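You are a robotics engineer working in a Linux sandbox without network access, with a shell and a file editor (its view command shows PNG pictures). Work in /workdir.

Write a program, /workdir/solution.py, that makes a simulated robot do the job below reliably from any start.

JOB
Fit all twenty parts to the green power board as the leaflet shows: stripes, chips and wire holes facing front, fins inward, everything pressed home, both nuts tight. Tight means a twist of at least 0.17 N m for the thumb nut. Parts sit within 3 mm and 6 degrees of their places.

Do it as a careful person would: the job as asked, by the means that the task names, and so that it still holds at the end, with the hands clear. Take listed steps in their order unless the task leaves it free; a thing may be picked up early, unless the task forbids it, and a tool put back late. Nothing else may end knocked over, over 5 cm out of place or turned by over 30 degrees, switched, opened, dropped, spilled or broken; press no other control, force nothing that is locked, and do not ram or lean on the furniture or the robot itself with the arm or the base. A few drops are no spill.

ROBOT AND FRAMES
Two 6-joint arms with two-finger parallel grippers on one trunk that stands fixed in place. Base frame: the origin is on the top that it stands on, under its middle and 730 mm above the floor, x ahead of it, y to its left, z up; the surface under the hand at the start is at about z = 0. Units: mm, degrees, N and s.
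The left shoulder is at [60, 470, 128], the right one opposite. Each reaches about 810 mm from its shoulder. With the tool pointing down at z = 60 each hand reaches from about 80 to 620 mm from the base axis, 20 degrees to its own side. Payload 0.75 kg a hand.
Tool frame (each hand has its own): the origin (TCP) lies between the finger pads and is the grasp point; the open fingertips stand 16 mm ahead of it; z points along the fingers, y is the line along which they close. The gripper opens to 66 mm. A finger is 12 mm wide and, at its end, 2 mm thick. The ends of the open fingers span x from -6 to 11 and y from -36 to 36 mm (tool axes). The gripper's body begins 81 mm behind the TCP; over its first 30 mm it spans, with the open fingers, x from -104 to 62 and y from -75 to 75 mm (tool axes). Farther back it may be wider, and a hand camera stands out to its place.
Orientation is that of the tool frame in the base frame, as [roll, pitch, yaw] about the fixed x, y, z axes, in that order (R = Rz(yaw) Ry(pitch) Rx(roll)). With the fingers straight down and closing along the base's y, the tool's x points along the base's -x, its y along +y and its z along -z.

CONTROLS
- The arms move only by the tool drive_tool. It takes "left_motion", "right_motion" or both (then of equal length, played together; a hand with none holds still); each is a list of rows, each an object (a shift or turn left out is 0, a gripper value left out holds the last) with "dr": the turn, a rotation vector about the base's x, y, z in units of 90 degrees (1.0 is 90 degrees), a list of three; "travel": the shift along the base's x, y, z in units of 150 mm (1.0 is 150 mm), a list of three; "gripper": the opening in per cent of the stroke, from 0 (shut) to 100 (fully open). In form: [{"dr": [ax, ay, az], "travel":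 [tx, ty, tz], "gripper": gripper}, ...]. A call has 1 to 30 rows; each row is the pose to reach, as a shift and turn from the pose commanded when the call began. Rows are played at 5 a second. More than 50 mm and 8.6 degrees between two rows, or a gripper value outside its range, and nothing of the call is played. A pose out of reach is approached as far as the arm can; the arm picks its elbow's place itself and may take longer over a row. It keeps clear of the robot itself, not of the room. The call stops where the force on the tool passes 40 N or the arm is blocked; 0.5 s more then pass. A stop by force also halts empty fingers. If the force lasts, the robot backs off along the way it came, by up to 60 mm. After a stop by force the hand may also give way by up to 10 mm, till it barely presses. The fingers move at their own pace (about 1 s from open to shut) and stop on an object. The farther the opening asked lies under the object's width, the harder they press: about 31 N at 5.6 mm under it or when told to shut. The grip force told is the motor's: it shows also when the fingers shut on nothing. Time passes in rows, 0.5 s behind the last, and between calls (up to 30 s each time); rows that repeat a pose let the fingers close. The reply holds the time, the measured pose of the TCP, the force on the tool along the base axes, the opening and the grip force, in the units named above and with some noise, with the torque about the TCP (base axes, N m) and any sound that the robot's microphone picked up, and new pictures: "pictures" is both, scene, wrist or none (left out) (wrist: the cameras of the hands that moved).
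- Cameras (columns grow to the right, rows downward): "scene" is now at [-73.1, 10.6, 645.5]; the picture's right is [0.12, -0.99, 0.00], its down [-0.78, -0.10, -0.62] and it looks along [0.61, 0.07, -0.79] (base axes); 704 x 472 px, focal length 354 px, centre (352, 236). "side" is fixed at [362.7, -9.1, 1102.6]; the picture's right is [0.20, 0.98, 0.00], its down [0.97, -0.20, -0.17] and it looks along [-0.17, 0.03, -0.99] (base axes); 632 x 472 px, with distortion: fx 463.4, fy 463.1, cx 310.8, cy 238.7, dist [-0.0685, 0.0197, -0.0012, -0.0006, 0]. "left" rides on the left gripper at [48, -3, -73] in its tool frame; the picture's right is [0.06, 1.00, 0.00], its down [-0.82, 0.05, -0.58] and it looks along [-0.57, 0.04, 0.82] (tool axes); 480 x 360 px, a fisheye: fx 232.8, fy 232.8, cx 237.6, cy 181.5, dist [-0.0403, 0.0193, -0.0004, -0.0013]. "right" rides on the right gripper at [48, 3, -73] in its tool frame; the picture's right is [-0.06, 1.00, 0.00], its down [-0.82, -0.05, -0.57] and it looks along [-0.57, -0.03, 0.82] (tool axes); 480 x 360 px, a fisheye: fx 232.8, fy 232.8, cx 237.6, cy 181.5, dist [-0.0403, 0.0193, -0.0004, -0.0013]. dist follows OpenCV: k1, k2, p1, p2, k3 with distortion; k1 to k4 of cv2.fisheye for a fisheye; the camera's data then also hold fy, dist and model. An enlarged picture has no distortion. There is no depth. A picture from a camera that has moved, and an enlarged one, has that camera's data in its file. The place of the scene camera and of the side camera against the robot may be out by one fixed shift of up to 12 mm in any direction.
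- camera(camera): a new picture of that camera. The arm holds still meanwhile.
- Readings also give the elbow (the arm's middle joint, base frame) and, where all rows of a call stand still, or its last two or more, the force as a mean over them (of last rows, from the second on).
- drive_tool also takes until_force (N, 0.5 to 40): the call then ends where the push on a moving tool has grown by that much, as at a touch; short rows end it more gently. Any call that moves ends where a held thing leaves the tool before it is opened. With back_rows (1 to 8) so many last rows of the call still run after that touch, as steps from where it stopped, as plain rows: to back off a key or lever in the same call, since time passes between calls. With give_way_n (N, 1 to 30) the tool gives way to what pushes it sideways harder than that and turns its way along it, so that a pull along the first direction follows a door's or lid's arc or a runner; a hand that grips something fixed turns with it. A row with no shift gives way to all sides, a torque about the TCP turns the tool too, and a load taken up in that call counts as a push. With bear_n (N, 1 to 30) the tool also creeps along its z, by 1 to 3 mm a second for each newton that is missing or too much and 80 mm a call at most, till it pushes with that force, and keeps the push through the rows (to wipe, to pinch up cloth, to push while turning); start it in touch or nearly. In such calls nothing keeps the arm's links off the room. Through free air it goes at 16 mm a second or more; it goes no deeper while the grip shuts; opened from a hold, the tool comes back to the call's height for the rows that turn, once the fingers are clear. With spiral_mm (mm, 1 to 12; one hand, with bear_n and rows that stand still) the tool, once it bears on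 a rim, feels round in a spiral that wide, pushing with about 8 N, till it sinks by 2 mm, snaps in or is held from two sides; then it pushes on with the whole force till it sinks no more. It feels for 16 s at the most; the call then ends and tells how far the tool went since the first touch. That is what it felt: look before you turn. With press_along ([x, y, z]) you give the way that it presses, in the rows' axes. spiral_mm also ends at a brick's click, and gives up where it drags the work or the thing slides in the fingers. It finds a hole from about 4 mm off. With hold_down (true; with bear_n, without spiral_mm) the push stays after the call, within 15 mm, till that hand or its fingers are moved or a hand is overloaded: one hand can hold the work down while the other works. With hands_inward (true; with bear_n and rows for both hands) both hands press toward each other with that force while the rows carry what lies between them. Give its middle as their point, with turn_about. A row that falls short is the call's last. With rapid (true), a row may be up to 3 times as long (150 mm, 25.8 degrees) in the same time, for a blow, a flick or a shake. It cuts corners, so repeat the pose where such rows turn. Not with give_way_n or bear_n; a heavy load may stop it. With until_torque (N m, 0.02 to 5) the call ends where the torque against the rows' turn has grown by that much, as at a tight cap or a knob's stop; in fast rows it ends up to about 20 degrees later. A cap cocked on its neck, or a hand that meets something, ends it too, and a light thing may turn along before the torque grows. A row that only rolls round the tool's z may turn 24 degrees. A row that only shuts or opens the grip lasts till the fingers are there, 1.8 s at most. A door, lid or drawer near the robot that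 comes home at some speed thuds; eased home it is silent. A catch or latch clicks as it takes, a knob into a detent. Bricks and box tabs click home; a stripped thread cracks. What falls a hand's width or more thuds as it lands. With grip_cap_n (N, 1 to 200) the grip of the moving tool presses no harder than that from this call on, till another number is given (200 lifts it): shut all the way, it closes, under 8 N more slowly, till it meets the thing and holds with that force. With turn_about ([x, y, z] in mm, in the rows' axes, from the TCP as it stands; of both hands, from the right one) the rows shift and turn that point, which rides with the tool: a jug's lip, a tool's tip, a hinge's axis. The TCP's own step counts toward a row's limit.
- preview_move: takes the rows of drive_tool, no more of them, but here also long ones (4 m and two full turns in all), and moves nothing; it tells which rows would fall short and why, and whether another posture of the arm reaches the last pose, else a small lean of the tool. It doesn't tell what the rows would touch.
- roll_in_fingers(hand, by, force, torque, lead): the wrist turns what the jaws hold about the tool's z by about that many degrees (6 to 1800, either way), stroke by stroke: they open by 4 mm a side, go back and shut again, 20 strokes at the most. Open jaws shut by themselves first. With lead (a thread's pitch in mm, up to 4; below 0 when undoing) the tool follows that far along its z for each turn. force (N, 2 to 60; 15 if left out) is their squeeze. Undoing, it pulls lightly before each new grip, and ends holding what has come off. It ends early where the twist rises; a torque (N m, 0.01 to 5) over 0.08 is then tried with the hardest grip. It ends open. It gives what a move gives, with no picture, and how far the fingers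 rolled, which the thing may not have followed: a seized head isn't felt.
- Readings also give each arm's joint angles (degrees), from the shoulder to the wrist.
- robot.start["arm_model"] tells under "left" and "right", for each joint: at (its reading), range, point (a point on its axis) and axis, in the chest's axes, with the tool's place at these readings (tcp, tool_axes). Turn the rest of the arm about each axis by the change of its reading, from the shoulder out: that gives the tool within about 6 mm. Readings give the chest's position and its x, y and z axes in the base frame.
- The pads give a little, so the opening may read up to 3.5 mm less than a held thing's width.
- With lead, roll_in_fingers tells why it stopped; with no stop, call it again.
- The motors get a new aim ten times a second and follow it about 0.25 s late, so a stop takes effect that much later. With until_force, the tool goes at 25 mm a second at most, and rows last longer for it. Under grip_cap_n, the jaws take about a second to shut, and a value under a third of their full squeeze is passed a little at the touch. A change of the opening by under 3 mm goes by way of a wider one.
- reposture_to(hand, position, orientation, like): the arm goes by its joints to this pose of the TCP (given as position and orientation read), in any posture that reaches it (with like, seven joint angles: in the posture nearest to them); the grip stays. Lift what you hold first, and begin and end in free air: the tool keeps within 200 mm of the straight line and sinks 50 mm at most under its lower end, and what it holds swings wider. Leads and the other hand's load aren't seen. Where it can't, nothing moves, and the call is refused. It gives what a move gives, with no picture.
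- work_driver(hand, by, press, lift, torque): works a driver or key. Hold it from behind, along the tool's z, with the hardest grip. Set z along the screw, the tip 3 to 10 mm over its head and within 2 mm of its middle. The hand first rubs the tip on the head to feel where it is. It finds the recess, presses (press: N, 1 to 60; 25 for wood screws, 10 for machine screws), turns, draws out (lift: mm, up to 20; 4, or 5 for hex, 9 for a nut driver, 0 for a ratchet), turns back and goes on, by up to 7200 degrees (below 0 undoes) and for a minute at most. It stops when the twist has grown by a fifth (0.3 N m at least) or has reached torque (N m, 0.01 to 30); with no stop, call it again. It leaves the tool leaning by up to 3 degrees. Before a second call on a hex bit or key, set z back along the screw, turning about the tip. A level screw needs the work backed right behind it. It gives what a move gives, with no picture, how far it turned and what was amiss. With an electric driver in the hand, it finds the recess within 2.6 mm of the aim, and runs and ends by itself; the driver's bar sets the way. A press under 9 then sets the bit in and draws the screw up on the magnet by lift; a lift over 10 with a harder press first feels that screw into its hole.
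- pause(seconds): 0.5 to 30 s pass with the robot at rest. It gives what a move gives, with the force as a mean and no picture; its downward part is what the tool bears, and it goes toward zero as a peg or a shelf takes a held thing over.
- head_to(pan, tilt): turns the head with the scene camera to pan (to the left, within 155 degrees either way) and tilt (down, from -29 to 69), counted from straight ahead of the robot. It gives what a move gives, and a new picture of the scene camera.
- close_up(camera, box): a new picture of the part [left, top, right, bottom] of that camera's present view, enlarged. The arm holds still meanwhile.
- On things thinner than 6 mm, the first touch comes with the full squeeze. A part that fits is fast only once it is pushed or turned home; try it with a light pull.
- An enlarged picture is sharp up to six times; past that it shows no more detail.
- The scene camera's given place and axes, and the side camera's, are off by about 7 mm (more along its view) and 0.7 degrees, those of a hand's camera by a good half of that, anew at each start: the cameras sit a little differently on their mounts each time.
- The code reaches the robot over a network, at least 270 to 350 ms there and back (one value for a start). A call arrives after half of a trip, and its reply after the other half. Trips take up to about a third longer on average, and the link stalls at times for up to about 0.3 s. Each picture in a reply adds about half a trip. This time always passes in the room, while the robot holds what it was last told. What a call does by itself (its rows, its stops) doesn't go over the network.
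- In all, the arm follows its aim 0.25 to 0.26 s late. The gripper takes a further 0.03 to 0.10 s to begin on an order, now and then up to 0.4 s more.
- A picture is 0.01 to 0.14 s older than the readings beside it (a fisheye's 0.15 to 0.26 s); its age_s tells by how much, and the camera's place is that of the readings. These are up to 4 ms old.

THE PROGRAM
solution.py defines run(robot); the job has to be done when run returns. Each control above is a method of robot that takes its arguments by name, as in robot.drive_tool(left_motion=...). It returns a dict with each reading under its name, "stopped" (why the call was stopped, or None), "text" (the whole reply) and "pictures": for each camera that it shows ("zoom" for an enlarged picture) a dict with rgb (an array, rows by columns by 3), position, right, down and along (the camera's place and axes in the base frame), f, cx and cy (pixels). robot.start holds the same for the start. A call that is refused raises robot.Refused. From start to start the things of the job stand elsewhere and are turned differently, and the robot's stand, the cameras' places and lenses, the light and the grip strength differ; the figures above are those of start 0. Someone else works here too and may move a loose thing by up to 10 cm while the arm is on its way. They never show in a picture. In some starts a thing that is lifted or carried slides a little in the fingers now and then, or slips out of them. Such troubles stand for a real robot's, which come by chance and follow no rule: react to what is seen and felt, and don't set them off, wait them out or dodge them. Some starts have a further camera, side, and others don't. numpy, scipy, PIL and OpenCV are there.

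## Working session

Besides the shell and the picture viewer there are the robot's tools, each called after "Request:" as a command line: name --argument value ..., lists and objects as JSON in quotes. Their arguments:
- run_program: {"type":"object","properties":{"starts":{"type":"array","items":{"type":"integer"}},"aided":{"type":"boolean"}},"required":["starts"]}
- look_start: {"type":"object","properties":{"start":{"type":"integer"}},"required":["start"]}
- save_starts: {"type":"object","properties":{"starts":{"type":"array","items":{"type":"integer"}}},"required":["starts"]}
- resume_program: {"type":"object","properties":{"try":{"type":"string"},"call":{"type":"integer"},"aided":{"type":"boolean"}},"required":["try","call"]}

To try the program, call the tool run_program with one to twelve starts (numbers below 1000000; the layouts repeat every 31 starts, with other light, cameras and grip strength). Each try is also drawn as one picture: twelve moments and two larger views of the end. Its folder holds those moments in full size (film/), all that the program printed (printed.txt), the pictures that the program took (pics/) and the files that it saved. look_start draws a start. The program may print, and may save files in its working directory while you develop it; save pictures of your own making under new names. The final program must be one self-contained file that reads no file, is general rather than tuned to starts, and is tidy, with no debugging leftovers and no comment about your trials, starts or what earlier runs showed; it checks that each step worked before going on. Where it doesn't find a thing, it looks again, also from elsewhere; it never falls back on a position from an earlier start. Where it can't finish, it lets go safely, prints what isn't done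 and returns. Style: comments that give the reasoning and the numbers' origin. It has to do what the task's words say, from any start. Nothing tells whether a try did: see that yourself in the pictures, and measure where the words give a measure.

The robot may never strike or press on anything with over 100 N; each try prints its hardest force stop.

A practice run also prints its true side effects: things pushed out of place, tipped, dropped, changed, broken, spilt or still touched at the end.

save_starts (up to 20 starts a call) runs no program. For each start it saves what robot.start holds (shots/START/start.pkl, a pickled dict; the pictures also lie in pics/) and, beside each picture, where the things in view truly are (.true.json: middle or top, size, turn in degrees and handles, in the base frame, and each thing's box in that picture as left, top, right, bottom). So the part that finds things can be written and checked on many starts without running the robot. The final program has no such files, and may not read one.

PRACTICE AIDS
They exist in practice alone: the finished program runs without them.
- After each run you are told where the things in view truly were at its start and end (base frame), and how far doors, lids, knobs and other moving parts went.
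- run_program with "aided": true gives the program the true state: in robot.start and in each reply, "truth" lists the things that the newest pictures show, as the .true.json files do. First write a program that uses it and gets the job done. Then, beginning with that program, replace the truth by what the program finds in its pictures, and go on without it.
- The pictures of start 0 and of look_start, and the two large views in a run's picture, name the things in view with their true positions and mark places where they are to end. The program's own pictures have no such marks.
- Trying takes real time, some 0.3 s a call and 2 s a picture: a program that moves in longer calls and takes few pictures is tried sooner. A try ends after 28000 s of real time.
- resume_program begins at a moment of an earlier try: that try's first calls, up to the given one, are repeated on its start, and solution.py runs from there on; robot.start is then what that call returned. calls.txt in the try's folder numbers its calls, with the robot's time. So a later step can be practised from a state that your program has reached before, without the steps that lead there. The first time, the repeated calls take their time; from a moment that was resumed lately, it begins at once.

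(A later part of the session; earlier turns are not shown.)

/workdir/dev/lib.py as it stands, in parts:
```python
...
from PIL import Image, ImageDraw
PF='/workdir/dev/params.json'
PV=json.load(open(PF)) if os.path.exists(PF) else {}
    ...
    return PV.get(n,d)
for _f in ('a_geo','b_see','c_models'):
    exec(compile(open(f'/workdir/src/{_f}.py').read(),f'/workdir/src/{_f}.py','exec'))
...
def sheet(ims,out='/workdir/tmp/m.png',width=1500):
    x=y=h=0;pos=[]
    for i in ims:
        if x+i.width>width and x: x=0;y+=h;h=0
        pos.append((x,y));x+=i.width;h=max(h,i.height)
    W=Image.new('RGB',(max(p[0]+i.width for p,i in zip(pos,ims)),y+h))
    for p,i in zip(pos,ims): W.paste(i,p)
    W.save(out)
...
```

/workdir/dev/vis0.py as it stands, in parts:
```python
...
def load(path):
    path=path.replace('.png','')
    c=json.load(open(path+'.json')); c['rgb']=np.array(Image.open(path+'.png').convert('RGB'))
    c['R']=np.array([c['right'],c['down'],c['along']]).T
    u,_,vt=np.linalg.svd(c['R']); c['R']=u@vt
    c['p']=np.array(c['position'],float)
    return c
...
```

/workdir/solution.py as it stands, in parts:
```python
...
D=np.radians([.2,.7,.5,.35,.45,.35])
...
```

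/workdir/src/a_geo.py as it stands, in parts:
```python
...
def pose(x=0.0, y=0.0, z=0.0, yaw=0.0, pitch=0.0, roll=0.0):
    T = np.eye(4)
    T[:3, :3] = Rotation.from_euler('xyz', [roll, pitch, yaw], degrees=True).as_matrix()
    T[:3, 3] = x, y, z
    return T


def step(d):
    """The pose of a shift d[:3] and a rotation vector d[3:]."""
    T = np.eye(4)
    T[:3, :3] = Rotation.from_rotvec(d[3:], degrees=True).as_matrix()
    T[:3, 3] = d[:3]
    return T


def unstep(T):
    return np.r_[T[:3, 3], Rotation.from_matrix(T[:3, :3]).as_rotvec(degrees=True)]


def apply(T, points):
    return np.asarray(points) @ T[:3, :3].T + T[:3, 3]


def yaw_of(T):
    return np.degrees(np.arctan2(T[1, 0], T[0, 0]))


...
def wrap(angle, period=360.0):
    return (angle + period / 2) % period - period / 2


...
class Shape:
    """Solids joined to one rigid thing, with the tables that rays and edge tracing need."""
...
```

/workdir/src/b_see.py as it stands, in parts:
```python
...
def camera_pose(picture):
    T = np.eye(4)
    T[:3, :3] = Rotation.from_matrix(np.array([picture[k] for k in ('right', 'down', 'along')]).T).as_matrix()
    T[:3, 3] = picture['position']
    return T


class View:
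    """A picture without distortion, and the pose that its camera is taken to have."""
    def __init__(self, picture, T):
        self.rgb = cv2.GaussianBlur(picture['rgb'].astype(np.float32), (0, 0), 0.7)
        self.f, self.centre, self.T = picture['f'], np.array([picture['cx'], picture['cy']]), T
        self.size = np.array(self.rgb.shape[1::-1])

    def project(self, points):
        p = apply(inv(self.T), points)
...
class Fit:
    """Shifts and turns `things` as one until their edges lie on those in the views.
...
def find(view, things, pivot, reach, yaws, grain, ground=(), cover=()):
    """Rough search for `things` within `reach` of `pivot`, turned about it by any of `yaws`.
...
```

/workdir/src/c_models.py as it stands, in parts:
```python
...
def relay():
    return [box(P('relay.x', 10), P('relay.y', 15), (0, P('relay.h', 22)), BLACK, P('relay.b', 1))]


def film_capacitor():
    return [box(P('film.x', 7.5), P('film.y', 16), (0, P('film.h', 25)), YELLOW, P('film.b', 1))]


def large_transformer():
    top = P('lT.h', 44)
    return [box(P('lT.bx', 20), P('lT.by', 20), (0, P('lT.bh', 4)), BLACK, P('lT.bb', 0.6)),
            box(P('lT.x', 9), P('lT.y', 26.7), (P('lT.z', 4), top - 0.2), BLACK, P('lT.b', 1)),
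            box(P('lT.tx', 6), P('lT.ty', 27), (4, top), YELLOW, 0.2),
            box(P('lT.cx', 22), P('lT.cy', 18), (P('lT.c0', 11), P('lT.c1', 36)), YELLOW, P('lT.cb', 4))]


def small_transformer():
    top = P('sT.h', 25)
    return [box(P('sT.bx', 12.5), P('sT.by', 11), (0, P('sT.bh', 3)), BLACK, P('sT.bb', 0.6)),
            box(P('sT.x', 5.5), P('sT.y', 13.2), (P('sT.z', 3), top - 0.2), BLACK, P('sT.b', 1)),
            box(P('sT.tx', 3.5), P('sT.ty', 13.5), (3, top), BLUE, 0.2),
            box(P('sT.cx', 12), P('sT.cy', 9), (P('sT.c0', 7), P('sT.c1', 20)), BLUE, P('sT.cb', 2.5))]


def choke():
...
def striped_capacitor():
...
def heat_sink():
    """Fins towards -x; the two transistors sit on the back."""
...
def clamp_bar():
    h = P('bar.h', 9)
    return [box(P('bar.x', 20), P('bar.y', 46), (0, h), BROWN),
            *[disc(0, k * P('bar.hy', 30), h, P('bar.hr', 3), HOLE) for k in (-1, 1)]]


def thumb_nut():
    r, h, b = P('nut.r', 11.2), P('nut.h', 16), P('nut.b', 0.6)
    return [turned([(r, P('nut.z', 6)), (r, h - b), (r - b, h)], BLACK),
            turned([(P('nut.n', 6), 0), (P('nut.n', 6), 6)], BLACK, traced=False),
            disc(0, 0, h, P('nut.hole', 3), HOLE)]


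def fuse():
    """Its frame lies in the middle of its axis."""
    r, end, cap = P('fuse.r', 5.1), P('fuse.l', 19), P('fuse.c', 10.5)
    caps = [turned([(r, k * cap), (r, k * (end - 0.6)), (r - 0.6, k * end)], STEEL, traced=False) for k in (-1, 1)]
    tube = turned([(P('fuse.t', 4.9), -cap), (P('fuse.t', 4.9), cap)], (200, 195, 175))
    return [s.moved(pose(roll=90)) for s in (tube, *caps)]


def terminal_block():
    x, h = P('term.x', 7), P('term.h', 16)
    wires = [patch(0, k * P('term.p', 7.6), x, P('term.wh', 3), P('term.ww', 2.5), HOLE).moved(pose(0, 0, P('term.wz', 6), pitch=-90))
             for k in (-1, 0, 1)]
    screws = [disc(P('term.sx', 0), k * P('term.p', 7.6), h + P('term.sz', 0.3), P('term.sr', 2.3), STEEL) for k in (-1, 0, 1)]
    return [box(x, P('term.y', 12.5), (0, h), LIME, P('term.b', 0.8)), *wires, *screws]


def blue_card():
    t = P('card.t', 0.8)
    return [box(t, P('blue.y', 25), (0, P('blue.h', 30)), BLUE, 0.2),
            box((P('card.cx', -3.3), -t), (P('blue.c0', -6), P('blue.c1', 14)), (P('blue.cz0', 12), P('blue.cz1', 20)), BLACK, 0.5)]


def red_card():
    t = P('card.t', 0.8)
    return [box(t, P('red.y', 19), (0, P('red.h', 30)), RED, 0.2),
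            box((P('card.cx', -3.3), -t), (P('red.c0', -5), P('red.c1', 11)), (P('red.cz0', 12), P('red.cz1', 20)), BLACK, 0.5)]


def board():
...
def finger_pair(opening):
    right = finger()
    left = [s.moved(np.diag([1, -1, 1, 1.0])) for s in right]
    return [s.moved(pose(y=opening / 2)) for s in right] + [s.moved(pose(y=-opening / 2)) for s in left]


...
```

```bash
cd /workdir; cat > src/d_arm.py <<'EOF'
# ------------------------------------------------------------------------------------------------
# One arm. Its readings lie up to 25 mm and 7 degrees from the truth, but steadily so: the hand's
# camera measures the difference, and it is kept as an error of the joint angles.
# ------------------------------------------------------------------------------------------------

JOINTS = [0, 1, 3, 4, 5, 6]                    # the third of the seven readings never moves
DOWN = pose(yaw=180, roll=180)                 # fingers down, closing along y, camera in front
TIPS = pose(2.5, 0, 16)                        # the middle between the fingertips, in the tool frame
FULL_OPENING = 66.0
WIDE = (80, 10, 400, 330)                      # the part of a hand's picture that looks past the fingers
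# Friction lets each joint rest anywhere within about this angle of its aim. The signs are those
# with which the joints' shaking moves the hand least.
STICKING = np.array([0.27, 0.7, -0.5, 0.35, 0.45, 0.35])


class Link:
    """The robot, with its newest readings."""

    def __init__(self, robot):
        self.robot, self.reading = robot, robot.start

    def call(self, name, **arguments):
        reply = getattr(self.robot, name)(**arguments)
        if 'left_position' in reply:
            self.reading = reply
        dbg_call(name, arguments, reply)  #DBG
        return reply

    def close_up(self, camera, pixels, size, least):
        """An enlarged picture that holds the pixels, at least `least` wide."""
        middle = (pixels.min(0) + pixels.max(0)) / 2
        half = np.minimum(np.maximum(np.ptp(pixels, axis=0), least), size) / 2
        middle = np.clip(middle, half, size - half)
        frame = [int(round(v)) for v in np.r_[middle - half, middle + half]]
        return self.call('close_up', camera=camera, box=frame)['pictures']['zoom']


@functools.lru_cache(maxsize=64)
def fingers(opening):
    return Shape(finger_pair(opening))


class Arm:
    def __init__(self, link, side):
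        self.link, self.side = link, side
        start = link.reading
        model, chest = start['arm_model'][side], np.array(start['chest position'])
        self.rest, self.limits = np.array(model['at'])[JOINTS], np.array(model['range'])[JOINTS]
        self.points, self.axes = np.array(model['point'])[JOINTS] + chest, np.array(model['axis'])[JOINTS]
        self.axes /= norm(self.axes, axis=1)[:, None]
        self.rest_tool = pose(*(np.array(model['tcp']) + chest))
        self.rest_tool[:3, :3] = Rotation.from_matrix(np.array(model['tool_axes']).T).as_matrix()
        self.lens = {k: v for k, v in start['pictures'][side].items() if k != 'rgb'}
        self.lens_size = np.array(start['pictures'][side]['rgb'].shape[1::-1])
        self.mount = inv(self.read()) @ camera_pose(self.lens)
        self.fixes = []           # (joint angles as read, their error) of each look
        self.held = None          # (shape, pose in the tool frame) of what the fingers hold

    # Kinematics

    def forward(self, q, jacobian=False):
        T, axes, points = np.eye(4), [], []
        for axis, point, angle in zip(self.axes, self.points, q - self.rest):
            axes.append(T[:3, :3] @ axis)
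            points.append(apply(T, point))
            turn = step(np.r_[point, axis * angle])
            turn[:3, 3] -= turn[:3, :3] @ point
            T = T @ turn
        T = T @ self.rest_tool
        if jacobian:
            return T, np.r_[np.radians(np.cross(axes, T[:3, 3] - points)).T, np.transpose(axes)]
        return T

    def solve(self, T, q=None):
        """Joint angles for a pose, from a guess or in the usual posture; None if there are none."""
        if q is None:
            heading = np.degrees(np.arctan2(*(T[1::-1, 3] - self.points[0, 1::-1])))
            q = np.array([heading, 10, 70, 0, 100, wrap(heading - yaw_of(T @ DOWN))])
        for _ in range(40):
            now, jacobian = self.forward(q, True)
            miss = np.r_[T[:3, 3] - now[:3, 3], unstep(T @ inv(now))[3:]]
            if norm(miss) < 1e-3:
                return np.r_[q[:5], wrap(q[5])]
            change = np.linalg.solve(jacobian, miss)
            q = q + change * min(1, 15 / np.abs(change).max())
        return None

    def get(self, name):
        return np.array(self.link.reading[f'{self.side}_{name}'])

    def read(self):
        return pose(*self.get('position'), *self.get('orientation')[::-1])

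    def joints(self):
        q = self.get('joint angles')[JOINTS]
        exact = self.solve(self.read(), q)
        return q if exact is None else exact

    def error(self, q):
        """True less read joint angles: a smooth blend of all looks that passes through the last."""
        if not self.fixes:
            return np.zeros(6)
        seen, errors = (np.array(v) for v in zip(*self.fixes[-60:]))

        def likeness(a, b, width):
            return np.exp(-0.5 * (((a[:, None] - b) / (width * np.array([1, 1, 1, 1, 1, 2]))) ** 2).sum(2))

        weights = np.linalg.solve(4 + likeness(seen, seen, 45) + 0.1 * np.eye(len(seen)), errors)
        blend = (4 + likeness(np.array([q, seen[-1]]), seen, 45)) @ weights
        return blend[0] + (errors[-1] - blend[1]) * likeness(q[None], seen[-1:], 25)[0, 0]

    def tool(self):
        """Where the tool truly is, as far as is known."""
        q = self.joints()
        return self.forward(q + self.error(q))

    def aim(self, T):
        """The joint readings at which the tool truly has the pose T; None if it's out of reach."""
        true = self.solve(T)
        if true is None:
            return None
        q = true - self.error(true - self.error(true))
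        inside = (q > self.limits[:, 0] + 2) & (q < self.limits[:, 1] - 2)
        return q if inside.all() else None

    # Moves

    def drive(self, path, opening=None, **options):
        """Plays poses as read. Rows count from the commanded pose, so the arm's sag carries over."""
        origin, reply = self.read(), None
        for first in range(0, len(path), 20):
            rows = [{'travel': ((T[:3, 3] - origin[:3, 3]) / 150).tolist(),
                     'dr': (unstep(T @ inv(origin))[3:] / 90).tolist()} for T in path[first:first + 20]]
            if opening is not None:
                rows[0]['gripper'] = float(np.clip(100 * opening / FULL_OPENING, 0, 100))
            reply = self.link.call('drive_tool', **{self.side + '_motion': rows}, **options)
            origin = path[first + len(rows) - 1]
            if reply['stopped']:
                break
        return reply

    def line(self, T, pace=45.0):
        """Poses as read on a straight way to the true pose T, and the joint angles at its end."""
        here, q0, q1 = self.read(), self.joints(), self.aim(T)
        if q1 is None:
            raise Trouble('out of reach')
        goal = self.forward(q1)
        # The hand turns as its joints would, which keeps the wrist from winding past its stop.
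        turns = [self.forward(q0 + s * (q1 - q0)) for s in np.linspace(0, 1, 9)]
        angle = 8 * max(norm(unstep(b @ inv(a))[3:]) for a, b in zip(turns, turns[1:]))
        count = int(np.ceil(1.3 * max(norm(goal[:3, 3] - here[:3, 3]) / pace, angle / 8, 0.1)))
        path = []
        for t in np.arange(1, count + 1) / count:
            s = 0.5 * t + 0.5 * t * t * (3 - 2 * t)
            path.append(self.forward(q0 + s * (q1 - q0)))
            path[-1][:3, 3] = here[:3, 3] + s * (goal[:3, 3] - here[:3, 3])
        return path, q1

    def move(self, T, opening=None, settle=False, pace=45.0, **options):
        """Goes to the true pose T. To settle, a fading shake brings each joint to the middle of its play."""
        path, q = self.line(T, pace)
        if settle:
            path += [self.forward(q + STICKING * size * (-1) ** k) for k, size in enumerate(np.linspace(3, 0.8, 10))]
        return self.drive(path + [self.forward(q)] * (2 if settle else 1), opening, **options)

    def grip(self, opening, **options):
        return self.drive([self.read()] * 2, opening, **options)

    # Looks

    def view(self, points=None):
        """A picture of the hand's camera: a wide one, or an enlarged one of points in the tool frame."""
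        if points is None:
            pixels = np.reshape(WIDE, (2, 2))
        else:
            p = apply(inv(self.mount), points)
            radius = np.hypot(p[:, 0], p[:, 1])[:, None] + 1e-9
            pixels = self.lens['f'] * p[:, :2] / radius * np.arctan2(radius, p[:, 2:]) + (self.lens['cx'], self.lens['cy'])
            pixels = np.clip(np.vstack([pixels - 12, pixels + 12]), WIDE[:2], WIDE[2:])
        picture = self.link.close_up(self.side, pixels, self.lens_size, 80)
        return View(picture, self.tool() @ self.mount)

    def carried(self, tool):
        """The fingers and what they hold, for the tool at a given pose."""
        things = [(fingers(round(float(self.get('opening')))), tool)]
        return things + ([(self.held[0], tool @ self.held[1])] if self.held else [])

    def measure_mount(self):
        """The camera sits some millimetres off its stated place; the fingertips show by how much."""
        view = self.view(apply(TIPS, [(x, y, z) for x in (-15, 15) for y in (-40, 40) for z in (0, -30)]))
        view.T = self.mount
        tips = Shape(finger_pair(float(self.get('opening'))))
        fit = Fit([view], [(tips, np.eye(4))], [], self.mount, [4, 4, 5, 0.15, 0.15, 0.3])
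        dbg_fit('mount', fit, view)  #DBG
        if fit.quality > 0.6:
            self.mount = inv(fit.move) @ self.mount
        return fit.quality > 0.6

    def take_bearings(self, things, pivot):
        """Looks at things whose poses are known and learns where the tool is. Gives the picture."""
        view, q = self.view(), self.joints()
        cover = self.carried(view.T @ inv(self.mount))
        near = self.fixes and np.abs(q - self.fixes[-1][0]).max() < 15
        doubts = [[1.5, 1.5, 2, 0.7, 0.7, 0.7]] if near else []
        fit, move = None, np.eye(4)
        for doubt in doubts + ([[4, 4, 4, 1.5, 1.5, 1.5]] if self.fixes else []):
            fit = Fit([view], things, cover, pivot, doubt)
            if fit.quality > 0.65:
                break
        if not fit or fit.quality <= 0.65:
            for _, rough in find(view, things, pivot, 45, range(-9, 10, 3), 1.8, cover=cover)[:3]:
                other = Fit([view], [(shape, rough @ T) for shape, T in things], cover, rough @ pivot, [3, 3, 9, 3, 3, 2.5])
                if not fit or other.quality > fit.quality:
                    fit, move = other, rough
                if fit.quality > 0.65:
                    break
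        dbg_fit('bearings', fit, view, unstep(inv(pivot) @ fit.move @ move @ pivot))  #DBG
        if fit.quality < 0.5 or fit.count < 60:
            return None
        view.T = inv(fit.move @ move) @ view.T
        true = self.solve(view.T @ inv(self.mount), q)
        if true is None:
            return None
        self.fixes.append((q, wrap(true - q)))
        return view
EOF
cat > src/z_dbg.py <<'EOF'
import pickle as _pk, time as _tm
from PIL import Image as _Im, ImageDraw as _Dr
np.set_printoptions(precision=2, suppress=True, linewidth=200)
class DBG:
    n = 0; pics = 0; t = 0.0; save = True; log = open('log.txt', 'w')
def note(*a):
    print(DBG.n, '%.0fs' % DBG.t, *a, file=DBG.log, flush=True)
def dbg_call(name, kw, r):
    DBG.n += 1; DBG.t = r.get('time_s', DBG.t)
    if name in ('close_up', 'camera', 'head_to'): return
    h = kw.get('hand') or ('left' if 'left_motion' in kw else 'right')
    opts = {k: v for k, v in kw.items() if not k.endswith('_motion')}
    note('  ', name[:5], h[0], len(kw.get(h + '_motion', [])), opts or '', r[h + '_position'], 'F', r[h + '_force'], 'o', r[h + '_opening'], r[h + '_gripper_force'], r['stopped'] or '', *[f'{k}={v}' for k, v in r.items() if not k.startswith(('left_', 'right_', 'chest', 'head', 'text', 'time_s', 'stopped', 'pictures'))])
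def dbg_fit(tag, fit, view, extra=''):
    note('  fit', tag, 'q%.2f' % fit.quality, fit.count, fit.step, extra if len(extra) else '', '+-', fit.error)
    if DBG.save:
        _pk.dump(dict(T=view.T, f=view.f, centre=view.centre, traces=[(t.pixels.astype(np.float32)) for t in getattr(fit, 'traces', [])], borne=getattr(fit, 'borne', None), rgb=cv2.imencode('.jpg', view.raw[..., ::-1], [1, 93])[1]), open(f'f{DBG.n:04d}_{tag}.pkl', 'wb'))
def dbg_state(tag, obj):
    link = obj.link; robot = link.robot; link.robot = None; pics = link.reading.get('pictures'); rd = link.reading
    link.reading = {k: v for k, v in rd.items() if k != 'pictures'}
    try: _pk.dump(obj.dump(), open(f's{DBG.n:04d}_{tag}.state', 'wb'))
    finally: link.robot = robot; link.reading = rd
EOF
python3 - <<'EOF'
s=open('/workdir/src/b_see.py').read()
s=s.replace("        self.size = np.array(self.rgb.shape[1::-1])\n","        self.size = np.array(self.rgb.shape[1::-1])\n        self.raw = picture['rgb']  #DBG\n")
open('/workdir/src/b_see.py','w').write(s)
EOF
cat > src/e_kit.py <<'EOF'
# ------------------------------------------------------------------------------------------------
# The twenty parts, in the leaflet's order
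# ------------------------------------------------------------------------------------------------

BOARD_HEIGHT, MAT_HEIGHT = 22.0, 14.0          # top faces of the board and of the foam, over the table


class Trouble(Exception):
    """A step didn't work."""


class Part:
    """One part and how it is handled.

    rest    its pose on its mat, as the kit is packed
    place   its pose on the board
    turn    the hand's turn about the part's z: at 0 the fingers close along the part's y
    lean    how far the hand leans towards its camera, which gains reach
    height  where on the part the fingertips grip, and `width` how wide it is there
    travel  how far it goes down from the first touch to its place
    """

    def __init__(self, name, solids, side, rest, place, turn, lean, height, width, travel):
        self.name, self.shape, self.side, self.rest, self.place = name, Shape(solids), side, rest, place
        self.width, self.travel = width, travel
        self.grip = pose(z=height, yaw=turn) @ pose(pitch=-lean) @ DOWN @ inv(TIPS)
        self.T, self.state = None, 'loose'


def kit():
    caps = [(-95.3, 0, -11), (-31.4, 180, 31), (32.3, 90, 73), (96.1, 0, 115)]
    return [
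        Part('relay', relay(), 'right', pose(-78, -81), pose(28, -109), 0, 0, 7, 30, 6),
        Part('small transformer', small_transformer(), 'right', pose(-12, -84.5), pose(-12, -16), 0, 22, 11, 27, 6),
        Part('right film capacitor', film_capacitor(), 'left', pose(-37, 25.5), pose(-22, 42), 0, 0, 8, 32, 6),
        Part('left film capacitor', film_capacitor(), 'left', pose(-37, 94.6), pose(-22, 100), 0, 0, 8, 32, 6),
        Part('terminal block', terminal_block(), 'right', pose(-78, -4), pose(-80, -118, 10), 0, 0, 4, 24, 8),
        Part('fuse', fuse(), 'right', pose(-78, 77, 12), pose(-82, -64, 9.2), 90, 0, -4, 9.6, 8),
        Part('ring choke', choke(), 'right', pose(66, -52, yaw=-90), pose(74, -109), 90, 22, 24, 18, 6),
        Part('large transformer', large_transformer(), 'right', pose(66, 36), pose(62, -36), 90, 28, 23, 41.5, 6),
        Part('fan', fan(), 'left', pose(93, -71, yaw=-90), pose(50, 125), 0, 0, 32, 15, 17.5),
        Part('rear heat sink', heat_sink(), 'left', pose(21.2, 65.5), pose(74, 60), -90, 0, 22, 24, 6),
        Part('front heat sink', heat_sink(), 'left', pose(21.2, -65.5), pose(26, 60, yaw=180), 90, 0, 22, 24, 6),
        Part('clamp bar', clamp_bar(), 'left', pose(93, 50), pose(50, 60, 42), -90, 0, 2.5, 40, 20.5),
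        Part('right thumb nut', thumb_nut(), 'left', pose(-37, -99), pose(50, 30, 51), -45, 0, 7, 23, 11.5),
        Part('left thumb nut', thumb_nut(), 'left', pose(-37, -39), pose(50, 90, 51), -45, 0, 7, 23, 11.5),
        *[Part(f'striped capacitor {k + 1}', striped_capacitor(), 'left', pose(-98, y, yaw=yaw), pose(-70, to), -90, 0, 24, 30, 6)
          for k, (y, yaw, to) in enumerate(caps)],
        Part('red card', red_card(), 'right', pose(-14, -12.2, yaw=180), pose(-47, -94, 10), -90, 0, 28, 1.7, 8),
        Part('blue card', blue_card(), 'right', pose(-10.4, 72.2), pose(-14, -100, 10), 90, 0, 28, 1.7, 8),
    ]
EOF
cat > dev/reach.py <<'EOF'
from lib import *
for _f in ('d_arm','e_kit'): exec(open(f'/workdir/src/{_f}.py').read())
class Rb: pass
K=kit()
worst={}
for i in range(12):
    r=Rb();r.start=pickle.load(open(f'/workdir/shots/{i}/start.pkl','rb'));L=Link(r);A={s:Arm(L,s) for s in ('left','right')}
    th=json.load(open(f'/workdir/shots/{i}/pics/000_scene.true.json'))['things']
    g=lambda n:next((t for t in th if t['name']==n),None)
    M={}
    b=g('clamp bar');t=g('large transformer')
    if b: M['left']=pose(*b['centre'][:2],14,b['yaw']+90)@pose(-93,-50)
    if t: M['right']=pose(*t['centre'][:2],14,t['yaw']+90)@pose(-66,-36)
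    print(i,{k:unstep(v)[[0,1,5]].round() for k,v in M.items()})
    for p in K:
        a=A[p.side]
        cases=[('place',pose(x,y,22+h)@p.place) for x,y in ((300,10),(385,75),(300,75),(385,10)) for h in (0,55)] if i==0 else []
        if p.side in M: cases+=[('pick',pose(z=h)@M[p.side]@p.rest) for h in (0,70)]
        for tag,T in cases:
            q=a.solve(T@p.grip)
            w=worst.setdefault((p.name,tag),[])
            w.append(q if q is not None else np.full(6,np.nan))
for k,w in worst.items():
    w=np.array(w);print(f'{k[0]:22s}{k[1]:6s}',int(np.isnan(w[:,0]).sum()),np.nanmin(w,0).round(),np.nanmax(w,0).round())
EOF
cd dev; python3 reach.py
```

```text
0 {'left': array([314., 346.,  13.]), 'right': array([ 284., -287.,  -15.])}
1 {'left': array([309., 418.,   1.]), 'right': array([ 393., -247.,   11.])}
2 {'left': array([312., 353.,  -5.]), 'right': array([ 261., -309.,  -10.])}
3 {'left': array([338., 427.,   0.]), 'right': array([ 387., -265.,  -11.])}
4 {'left': array([304., 360.,  -4.]), 'right': array([ 328., -284.,    3.])}
5 {'left': array([315., 388.,  -6.]), 'right': array([ 402., -273.,   -4.])}
6 {'left': array([304., 352.,   1.]), 'right': array([ 331., -322.,  -18.])}
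7 {'left': array([306., 360.,  -2.]), 'right': array([ 306., -297.,   -4.])}
8 {'left': array([337., 350.,   7.]), 'right': array([ 358., -333.,   15.])}
9 {'left': array([301., 337.,   6.]), 'right': array([ 294., -311.,  -37.])}
10 {'left': array([379., 411.,  -4.]), 'right': array([ 248., -252.,   -9.])}
11 {'left': array([299., 371.,   0.]), 'right': array([ 261., -324.,  -25.])}
relay                 place  0 [46. 23. 39.  0. 65. 46.] [58. 49. 88.  0. 93. 58.]
relay                 pick   0 [  9. -39. 120.  -0.  49.  -6.] [ 56.   2. 157.   0.  72.  85.]
small transformer     place  0 [ 63.  29.  26. -24.  62.  65.] [ 74.  56.  80. -20.  89.  82.]
small transformer     pick   0 [  8. -40. 124. -31.  25. -13.] [ 60.   1. 159.   6.  67. 109.]
right film capacitor  place  0 [49. 15. 63.  0. 61. 49.] [ 62.  38. 100.   0.  82.  62.]
right film capacitor  pick   0 [  4. -22. 123.   0.  49.   2.] [ 29.  -1. 144.   0.  66.  39.]
left film capacitor   place  0 [44.  6. 79.  0. 57. 44.] [ 58.  29. 112.   0.  76.  58.]
left film capacitor   pick   0 [-12. -25. 122.  -0.  49. -12.] [ 12.   0. 147.   0.  67.  24.]
terminal block        place  0 [56. 11. 71.  0. 60. 56.] [ 69.  32. 105.   0.  80.  69.]
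terminal block        pick   0 [ 27. -23. 115.   0.  48.  12.] [ 63.   7. 145.   0.  66.  87.]
fuse                  place  0 [ 60.  21.  52.  -0.  64. -30.] [ 72.  43.  92.  -0.  87. -18.]
fuse                  pick   0 [ 44. -10.  99.  -0.  50. -61.] [ 68.  17. 132.  -0.  70.  -2.]
ring choke            place  0 [ 36.  17.  54.  16.  49. -63.] [ 49.  41.  97.  21.  72. -47.]
ring choke            pick   0 [ 16. -26. 105. -29.  30.   1.] [ 45.  13. 147.  -0.  60.  90.]
large transformer     place  0 [ 42.  23.  40.  19.  45. -60.] [ 54.  49.  89.  26.  72. -44.]
large transformer     pick   0 [  12.  -16.   87.   25.   29. -109.] [ 31.  25. 140.  39.  71. -53.]
fan                   place  0 [36. 10. 64.  0. 63. 36.] [ 49.  33. 103.   0.  84.  49.]
fan                   pick   0 [ 17.   4.  88.  -0.  59. -75.] [ 30.  20. 111.  -0.  77. -51.]
rear heat sink        place  0 [ 40.  22.  31.  -0.  68. -50.] [ 52.  51.  87.  -0.  98. -38.]
rear heat sink        pick   0 [ -4. -14. 110.  -0.  53. -94.] [ 15.   7. 134.  -0.  69. -65.]
front heat sink       place  0 [ 44.  16.  53.  -0.  64. -46.] [ 57.  40.  95.  -0.  88. -33.]
front heat sink       pick   0 [ 20.  -8. 107.   0.  54. 106.] [ 36.   9. 128.   0.  70. 135.]
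clamp bar             place  0 [ 42.  18.  39.  -0.  70. -48.] [ 54.  44.  89.  -0.  97. -36.]
clamp bar             pick   0 [ -1.   1.  95.  -0.  52. -91.] [ 13.  20. 120.  -0.  70. -67.]
right thumb nut       place  1 [44. 23. 31.  0. 75. -1.] [56. 53. 81.  0. 97. 11.]
right thumb nut       pick   0 [ 30. -13. 113.  -0.  50. -19.] [ 48.   8. 135.   0.  66.  11.]
left thumb nut        place  0 [39. 14. 48. -0. 70. -6.] [52. 38. 94.  0. 94.  7.]
left thumb nut        pick   0 [ 19. -19. 121.  -0.  49. -30.] [ 40.   1. 141.   0.  66.   5.]
striped capacitor 1   place  0 [ 58.  19.  51.  -0.  66. -32.] [ 70.  41.  92.  -0.  89. -20.]
striped capacitor 1   pick   0 [ 35. -24. 119.  -0.  53. -59.] [ 57.  -0. 143.  -0.  70. -24.]
striped capacitor 2   place  0 [ 55.  12.  67.  -0.  62. -35.] [ 68.  33. 102.  -0.  83. -22.]
striped capacitor 2   pick   0 [ 20. -33. 129.   0.  53. 106.] [ 50. -11. 150.   0.  73. 149.]
striped capacitor 3   place  0 [ 52.   5.  79.  -0.  59. -38.] [ 66.  26. 111.  -0.  78. -24.]
striped capacitor 3   pick   0 [  3. -37. 132.   0.  53.   1.] [ 38. -14. 153.   0.  75.  49.]
striped capacitor 4   place  0 [ 48.  -1.  89.  -0.  57. -42.] [ 64.  20. 119.  -0.  74. -26.]
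striped capacitor 4   pick   0 [ -16.  -41.  131.   -0.   53. -106.] [ 22. -13. 155.  -0.  76. -55.]
red card              place  0 [ 54.  16.  53.   0.  67. 144.] [ 67.  38.  94.   0.  90. 157.]
red card              pick   0 [ 23. -20. 100.  -0.  54. -82.] [ 51.  13. 139.  -0.  73. -17.]
blue card             place  0 [ 51.  18.  44.  -0.  69. -39.] [ 63.  43.  90.  -0.  94. -27.]
blue card             pick   0 [ 38.  -5.  87.  -0.  56. -67.] [ 57.  21. 123.  -0.  76. -13.]
```

```bash
cd /workdir; python3 - <<'EOF'
s=open('/workdir/src/d_arm.py').read()
s=s.replace("""            q = np.array([heading, 10, 70, 0, 100, wrap(heading - yaw_of(T @ DOWN))])""","""            sense = np.sign(self.axes[0, 2])
            q = np.array([sense * heading, 10, 90, 0, 70, sense * wrap(heading - yaw_of(T @ DOWN))])""")
open('/workdir/src/d_arm.py','w').write(s)
EOF
cat > src/f_job.py <<'EOF'
# ------------------------------------------------------------------------------------------------
# The job. All poses are in one world frame: the base frame as the head's camera sees it, levelled
# on the board.
# ------------------------------------------------------------------------------------------------

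CLEAR = 108.0              # height at which things cross the table; the highest part ends at 90


def raised(T, by):
    return pose(z=by) @ T


def corners(shape, T, margin=0.0):
    low, high = shape.points.min(0) - margin, shape.points.max(0) + margin
    return apply(T, list(itertools.product(*zip(low, high))))


class Job:
    def __init__(self, robot):
        self.link = Link(robot)
        self.arms = {side: Arm(self.link, side) for side in ('left', 'right')}
        self.parts = kit()
        self.board, self.board_T = Shape(board()), None
        self.mats = {'left': Shape(mat(125, 122.5)), 'right': Shape(mat(100, 110))}
        self.mat_T = {}
        self.head = self.eye = None

    def dump(self):  #DBG
        return dict(arms={s: {k: v for k, v in a.__dict__.items() if k not in ('link', 'held')} for s, a in self.arms.items()}, held={s: a.held and ([p.shape for p in self.parts].index(a.held[0]), a.held[1]) for s, a in self.arms.items()}, parts=[(p.T, p.state) for p in self.parts], rest={k: getattr(self, k) for k in ('board_T', 'mat_T', 'head', 'eye')}, n=DBG.n)  #DBG

    # What stands where

    def on_mat(self, side, but=None):
        return [(self.mats[side], self.mat_T[side])] + [
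            (p.shape, p.T) for p in self.parts if p.side == side and p.state == 'loose' and p is not but]

    def on_board(self, but=None):
        return [(self.board, self.board_T)] + [
            (p.shape.blank, p.T) for p in self.parts if p.state == 'fitted' and p is not but]

    def head_view(self, points):
        """An enlarged picture of the head's camera that holds the points."""
        p = apply(inv(self.eye), points)
        pixels = self.head['f'] * p[:, :2] / p[:, 2:] + (self.head['cx'], self.head['cy'])
        return View(self.link.close_up('scene', pixels, self.head['size'], self.head['size'] / 6), self.eye)

    def park(self, arm):
        """Up and outward, where the arm hides neither the board nor a mat from the head."""
        self.rise(arm)
        arm.move(pose(350, 500 if arm.side == 'left' else -500, 280) @ DOWN, opening=40)

    def survey(self):
        for arm in self.arms.values():
            self.park(arm)
            if not arm.measure_mount():
                raise Trouble('fingers not seen')
        picture = self.link.call('head_to', pan=0, tilt=56)['pictures']['scene']
        self.head = {k: picture[k] for k in ('f', 'cx', 'cy')} | {'size': np.array(picture['rgb'].shape[1::-1])}
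        self.eye = camera_pose(picture)

        T = self.search([(self.board, np.eye(4))], pose(340, 40, BOARD_HEIGHT), 110, range(-12, 13, 4), [3, 3, 10, 1, 1, 2])
        # The head's camera errs mostly along its view, and the board is level at a known height.
        ray = T[:3, 3] - self.eye[:3, 3]
        self.board_T = pose(*(T[:3, 3] + ray * (BOARD_HEIGHT - T[2, 3]) / ray[2]), yaw_of(T))
        self.eye = self.board_T @ inv(T) @ self.eye
        for side, y in (('left', 385), ('right', -290)):
            packed = [p for p in self.parts if p.side == side]
            things = [(self.mats[side], np.eye(4))] + [(p.shape, p.rest) for p in packed]
            T = self.search(things, pose(330, y, MAT_HEIGHT), 140, range(-48, 49, 4), [3, 3, 0.5, 0.1, 0.1, 3])
            self.mat_T[side] = pose(*T[:2, 3], MAT_HEIGHT, yaw_of(T))
            for part in packed:
                part.T = self.mat_T[side] @ part.rest
        note('board', unstep(self.board_T), {k: unstep(v) for k, v in self.mat_T.items()})  #DBG

    def search(self, things, about, reach, yaws, doubt):
        """The pose of a group of things that stands within `reach` of the pose `about`."""
        def placed(T):
            return [(shape, T @ own) for shape, own in things]

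        view = self.head_view(corners(things[0][0], about, reach) * (1, 1, 0))
        for _, move in find(view, placed(about), about, reach, yaws, 3.0)[:3]:
            T = move @ about
            close = self.head_view(np.vstack([corners(shape, own, 8) for shape, own in placed(T)]))
            fit = Fit([close], placed(T), [], T, doubt)
            dbg_fit('search', fit, close)  #DBG
            if fit.quality > 0.55:
                return fit.move @ T
        raise Trouble('not found')

    # Getting about

    def lowest(self, arm, tool):
        return min(corners(shape, T)[:, 2].min() if k else (T @ TIPS)[2, 3] - 4
                   for k, (shape, T) in enumerate(arm.carried(tool)))

    def rise(self, arm, height=CLEAR):
        tool = arm.tool()
        short = height - self.lowest(arm, tool)
        if short > 8:
            arm.move(raised(tool, short), pace=25)

    def travel(self, arm, T, opening=None, height=CLEAR, **options):
        """Up, across and down to T."""
        self.rise(arm, height)
        short = height - self.lowest(arm, T)
        if short > 8:
            arm.move(raised(T, short), opening)
            return arm.move(T, pace=25, **options)
        return arm.move(T, opening, **options)

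    def first_bearings(self, arm):
        """Looks at the board and at the mat from high enough for any error of the readings."""
        for things, T in ((self.on_board(), self.board_T @ pose(-40, 60 if arm.side == 'left' else -60)),
                          (self.on_mat(arm.side), self.mat_T[arm.side])):
            arm.move(pose(*(T[:3, 3] + (-40, 0, 160))) @ DOWN, opening=FULL_OPENING)
            if not arm.take_bearings(things, T):
                raise Trouble('no bearings')

    def measure_part(self, arm, part, others, T, pivot, doubt):
        """Fits a part, thought to be at T, in a close picture of the hand's camera."""
        tool = arm.tool()
        view = arm.view(apply(inv(tool), corners(part.shape, T, 2)))
        fit = Fit([view], [(part.shape, T)], others + arm.carried(tool)[:1], pivot, doubt)
        dbg_fit('part', fit, view)  #DBG
        return fit

    def pick(self, part):
        arm, top = self.arms[part.side], part.shape.points[:, 2].max()
        reach_down = top - (part.grip @ TIPS)[2, 3]
        self.travel(arm, raised(part.T @ part.grip, reach_down + 22), min(part.width + 18, FULL_OPENING))
        if not arm.take_bearings(self.on_mat(part.side), pose(*part.T[:3, 3])):
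            raise Trouble('no bearings')
        fit = self.measure_part(arm, part, self.on_mat(part.side, part), part.T, part.T, [1.5, 1.5, 0.3, 0.2, 0.2, 2])
        part.T = fit.move @ part.T
        goal = part.T @ part.grip
        arm.move(raised(goal, reach_down + 5), pace=25)
        arm.move(goal, pace=15, settle=True)
        note('  at grip, by readings', unstep(inv(goal) @ arm.tool()))  #DBG
        arm.take_bearings(self.on_mat(part.side), pose(*part.T[:3, 3]))
        note('  at grip, seen', unstep(inv(goal) @ arm.tool()))  #DBG
        arm.grip(0)
        note('  shut', unstep(inv(goal) @ arm.tool()))  #DBG
        arm.held, part.state = (part.shape, inv(part.grip)), 'held'
        arm.move(raised(arm.tool(), 25), pace=10)
        self.measure_hold(arm, part, self.on_mat(part.side), [1.5, 0.8, 1.5, 1.5, 2, 1.5])

    def measure_hold(self, arm, part, others, doubt):
        tool = arm.tool()
        fit = self.measure_part(arm, part, others, tool @ arm.held[1], tool @ TIPS, doubt)
        arm.held = (part.shape, inv(tool) @ fit.move @ tool @ arm.held[1])
        note('  hold', unstep(inv(TIPS) @ arm.held[1] @ part.grip @ TIPS))  #DBG

    def bring(self, part):
        arm, place = self.arms[part.side], self.board_T @ part.place
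        pivot = pose(*place[:2, 3], BOARD_HEIGHT)
        self.travel(arm, raised(place, part.travel + 20) @ inv(arm.held[1]))
        arm.take_bearings(self.on_board(), pivot)
        self.measure_hold(arm, part, self.on_board(), [1, 0.5, 1, 1, 1.5, 1])
        for _ in range(2):
            arm.move(raised(place, part.travel + 6) @ inv(arm.held[1]), pace=15, settle=True)
            note('  by readings', unstep(inv(place) @ arm.tool() @ arm.held[1]))  #DBG
            arm.take_bearings(self.on_board(), pivot)
            note('  seen', unstep(inv(place) @ arm.tool() @ arm.held[1]))  #DBG
EOF
cat > build.py <<'EOF'
"""build.py [main file] [state file]: writes solution.py (dev build keeps #DBG lines)."""
import sys, re, json, pickle, base64, zlib, os
PV=json.load(open('/workdir/dev/params.json'))
def bake(s):
    def f(m):
        v=PV.get(m.group(1),float(m.group(2))); v=round(v,2); return str(int(v)) if v==int(v) else str(v)
    return re.sub(r"P\('([\w.]+)', (-?[\d.]+)\)",f,s)
main=sys.argv[1]
parts=[open(f'/workdir/src/{n}.py').read() for n in ('a_geo','b_see','c_models','d_arm','e_kit','f_job','z_dbg')]
s=bake('\n\n'.join(parts))
if len(sys.argv)>2:
    s+='''

def restore(robot):
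    import base64, zlib
    d = _pk.loads(zlib.decompress(base64.b64decode(%r)))
    job = Job.__new__(Job); job.link = Link(robot); job.parts = kit(); job.board = Shape(board())
    job.mats = {'left': Shape(mat(125, 122.5)), 'right': Shape(mat(100, 110))}
    job.__dict__.update(d['rest']); job.arms = {}; DBG.n = d['n']
    for p, st in zip(job.parts, d['parts']): p.T, p.state = st[:2]
    for side, v in d['arms'].items():
        a = job.arms[side] = Arm.__new__(Arm); a.__dict__.update(v); a.link = job.link
        h = d['held'][side]; a.held = h and (job.parts[h[0]].shape, h[1])
    return job
''' % base64.b64encode(zlib.compress(open(sys.argv[2],'rb').read())).decode()
s+='\n\n'+open(main).read()
open('/workdir/solution.py','w').write(s)
compile(s,'solution.py','exec')
EOF
mkdir -p exp; cat > exp/e1.py <<'EOF'
def run(robot):
    job = Job(robot)
    job.survey()
    for a in job.arms.values():
        job.first_bearings(a); job.park(a)
    dbg_state('surveyed', job)
    part = job.parts[0]; arm = job.arms[part.side]
    job.pick(part)
    job.bring(part)
    dbg_state('over', job)
    place = job.board_T @ part.place
    def show(t): note(t, unstep(inv(place) @ arm.tool() @ arm.held[1]))
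    r = arm.drive([arm.read()] * 10, bear_n=12, press_along=[0, 0, -1]); show('bear'); note(r['text'][:600])
    arm.take_bearings(job.on_board(), place); job.measure_hold(arm, part, job.on_board(), [1, .5, 1, 1, 2, 1]); show('seen')
    r = arm.drive([arm.read()] * 10, bear_n=25, press_along=[0, 0, -1]); show('bear')
    arm.take_bearings(job.on_board(), place); job.measure_hold(arm, part, job.on_board(), [1, .5, 1, 1, 2, 1]); show('seen')
    arm.grip(45); T = arm.tool() @ arm.held[1]; arm.held = None
    arm.move(raised(arm.tool(), 35), pace=15)
    arm.take_bearings(job.on_board() + [(part.shape.blank, place)], place)
    fit = job.measure_part(arm, part, job.on_board(), place, place, [1, 1, 2, 2, 2, 2])
EOF
python3 build.py exp/e1.py; cat > dev/show.py <<'EOF'
import sys,pickle,cv2,numpy as np,os
from PIL import Image,ImageDraw
def im(f,scale=1,gamma=.7,marks=True):
    d=pickle.load(open(f,'rb'));rgb=cv2.imdecode(d['rgb'],1)[...,::-1]
    I=Image.fromarray((255*(rgb/255)**gamma).astype(np.uint8)).resize((int(rgb.shape[1]*scale),int(rgb.shape[0]*scale)),Image.BICUBIC);D=ImageDraw.Draw(I)
    if marks and d['traces'] and d['borne'] is not None:
        for p,k in zip(np.vstack(d['traces'])*scale,d['borne']): D.rectangle([p[0]-.9,p[1]-.9,p[0]+.3,p[1]+.3],fill=(0,255,255) if k else (255,0,0))
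    if rgb.shape[0]==rgb.shape[1]: I=I.rotate(180)
    ImageDraw.Draw(I).text((2,2),os.path.basename(f)[:-4],fill=(255,255,0));return I
if __name__=='__main__':
    import glob
    from lib import sheet
    run=sys.argv[1];sc=float(sys.argv[2])
    sheet([im(f,sc,marks=not os.environ.get('RAW')) for n in sys.argv[3:] for f in sorted(glob.glob(f'/workdir/runs/{run}/f{int(n):04d}_*.pkl'))[-1:]],width=int(os.environ.get('W',1500)))
EOF
```

```text
(no output)
```

Request:
run_program --starts '[1,2]'

```text
start 1: the program ran to its end; ended at 79 s after 50 calls; force stops 0; side effects: none; picture: runs/009_start1/film.png
truly, at the start (base frame, mm): transistor heat sink middle [331.0, 484.0, 32.0], turned -89.0 degrees; transistor heat sink middle [333.0, 353.0, 32.0], turned -89.0 degrees; cooling fan middle [402.0, 349.0, 39.0], turned 1.0 degrees; clamp bar middle [401.0, 470.0, 19.0], turned -89.0 degrees; film capacitor middle [270.0, 513.0, 24.0], turned -89.0 degrees; film capacitor middle [271.0, 444.0, 24.0], turned -89.0 degrees; large transformer middle [451.0, -199.0, 33.0], turned -79.0 degrees; small transformer middle [397.0, -332.0, 24.0], turned -79.0 degrees; ring choke middle [467.0, -285.0, 31.0], turned 11.0 degrees; relay middle [332.0, -341.0, 22.0], turned -79.0 degrees; thumb nut middle [272.0, 379.0, 22.0], turned -89.0 degrees; thumb nut middle [273.0, 319.0, 22.0], turned -89.0 degrees; striped capacitor middle [209.0, 513.0, 34.0], turned -89.0 degrees; striped capacitor middle [210.0, 449.0, 34.0], turned 1.0 degrees; striped capacitor middle [211.0, 385.0, 34.0], turned 91.0 degrees; striped capacitor middle [212.0, 322.0, 34.0], turned -89.0 degrees
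truly, at the end (base frame, mm): transistor heat sink middle [331.0, 484.0, 32.0], turned -89.0 degrees; transistor heat sink middle [333.0, 353.0, 32.0], turned -89.0 degrees; cooling fan middle [402.0, 349.0, 39.0], turned 1.0 degrees; clamp bar middle [401.0, 470.0, 19.0], turned -89.0 degrees; film capacitor middle [270.0, 513.0, 24.0], turned -89.0 degrees; film capacitor middle [271.0, 444.0, 24.0], turned -89.0 degrees; large transformer middle [450.0, -199.0, 33.0], turned -79.0 degrees; small transformer middle [396.0, -332.0, 24.0], turned -79.0 degrees; ring choke middle [467.0, -285.0, 31.0], turned 11.0 degrees; relay middle [399.0, -32.0, 36.0], turned -90.0 degrees; thumb nut middle [272.0, 379.0, 22.0], turned -89.0 degrees; thumb nut middle [273.0, 319.0, 22.0], turned -89.0 degrees; striped capacitor middle [209.0, 513.0, 34.0], turned -89.0 degrees; striped capacitor middle [210.0, 449.0, 34.0], turned 1.0 degrees; striped capacitor middle [211.0, 385.0, 34.0], turned 91.0 degrees; striped capacitor middle [212.0, 322.0, 34.0], turned -89.0 degrees

start 2: the program ran to its end; ended at 76 s after 50 calls; force stops 0; side effects: none; picture: runs/009_start2/film.png
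truly, at the start (base frame, mm): transistor heat sink middle [342.0, 416.0, 32.0], turned -95.0 degrees; transistor heat sink middle [330.0, 286.0, 32.0], turned -95.0 degrees; cooling fan middle [399.0, 274.0, 39.0], turned -5.0 degrees; clamp bar middle [409.0, 395.0, 19.0], turned -95.0 degrees; film capacitor middle [284.0, 451.0, 24.0], turned -95.0 degrees; film capacitor middle [278.0, 382.0, 24.0], turned -95.0 degrees; large transformer middle [332.0, -285.0, 33.0], turned -100.0 degrees; small transformer middle [233.0, -390.0, 24.0], turned -100.0 degrees; ring choke middle [316.0, -372.0, 31.0], turned -10.0 degrees; relay middle [169.0, -375.0, 22.0], turned -100.0 degrees; thumb nut middle [272.0, 318.0, 22.0], turned -95.0 degrees; thumb nut middle [267.0, 258.0, 22.0], turned -95.0 degrees; striped capacitor middle [223.0, 457.0, 34.0], turned -95.0 degrees; striped capacitor middle [218.0, 393.0, 34.0], turned -5.0 degrees; striped capacitor middle [212.0, 330.0, 34.0], turned 85.0 degrees; striped capacitor middle [206.0, 267.0, 34.0], turned -95.0 degrees
truly, at the end (base frame, mm): transistor heat sink middle [342.0, 416.0, 32.0], turned -95.0 degrees; transistor heat sink middle [330.0, 286.0, 32.0], turned -95.0 degrees; cooling fan middle [399.0, 274.0, 39.0], turned -5.0 degrees; clamp bar middle [409.0, 395.0, 19.0], turned -95.0 degrees; film capacitor middle [284.0, 451.0, 24.0], turned -95.0 degrees; film capacitor middle [278.0, 382.0, 24.0], turned -95.0 degrees; large transformer middle [332.0, -285.0, 33.0], turned -100.0 degrees; small transformer middle [233.0, -390.0, 24.0], turned -100.0 degrees; ring choke middle [316.0, -372.0, 31.0], turned -10.0 degrees; relay middle [169.0, -375.0, 22.0], turned -100.0 degrees; thumb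 nut middle [272.0, 318.0, 22.0], turned -95.0 degrees; thumb nut middle [267.0, 258.0, 22.0], turned -95.0 degrees; striped capacitor middle [223.0, 457.0, 34.0], turned -95.0 degrees; striped capacitor middle [218.0, 393.0, 34.0], turned -5.0 degrees; striped capacitor middle [212.0, 330.0, 34.0], turned 85.0 degrees; striped capacitor middle [206.0, 267.0, 34.0], turned -95.0 degrees
```

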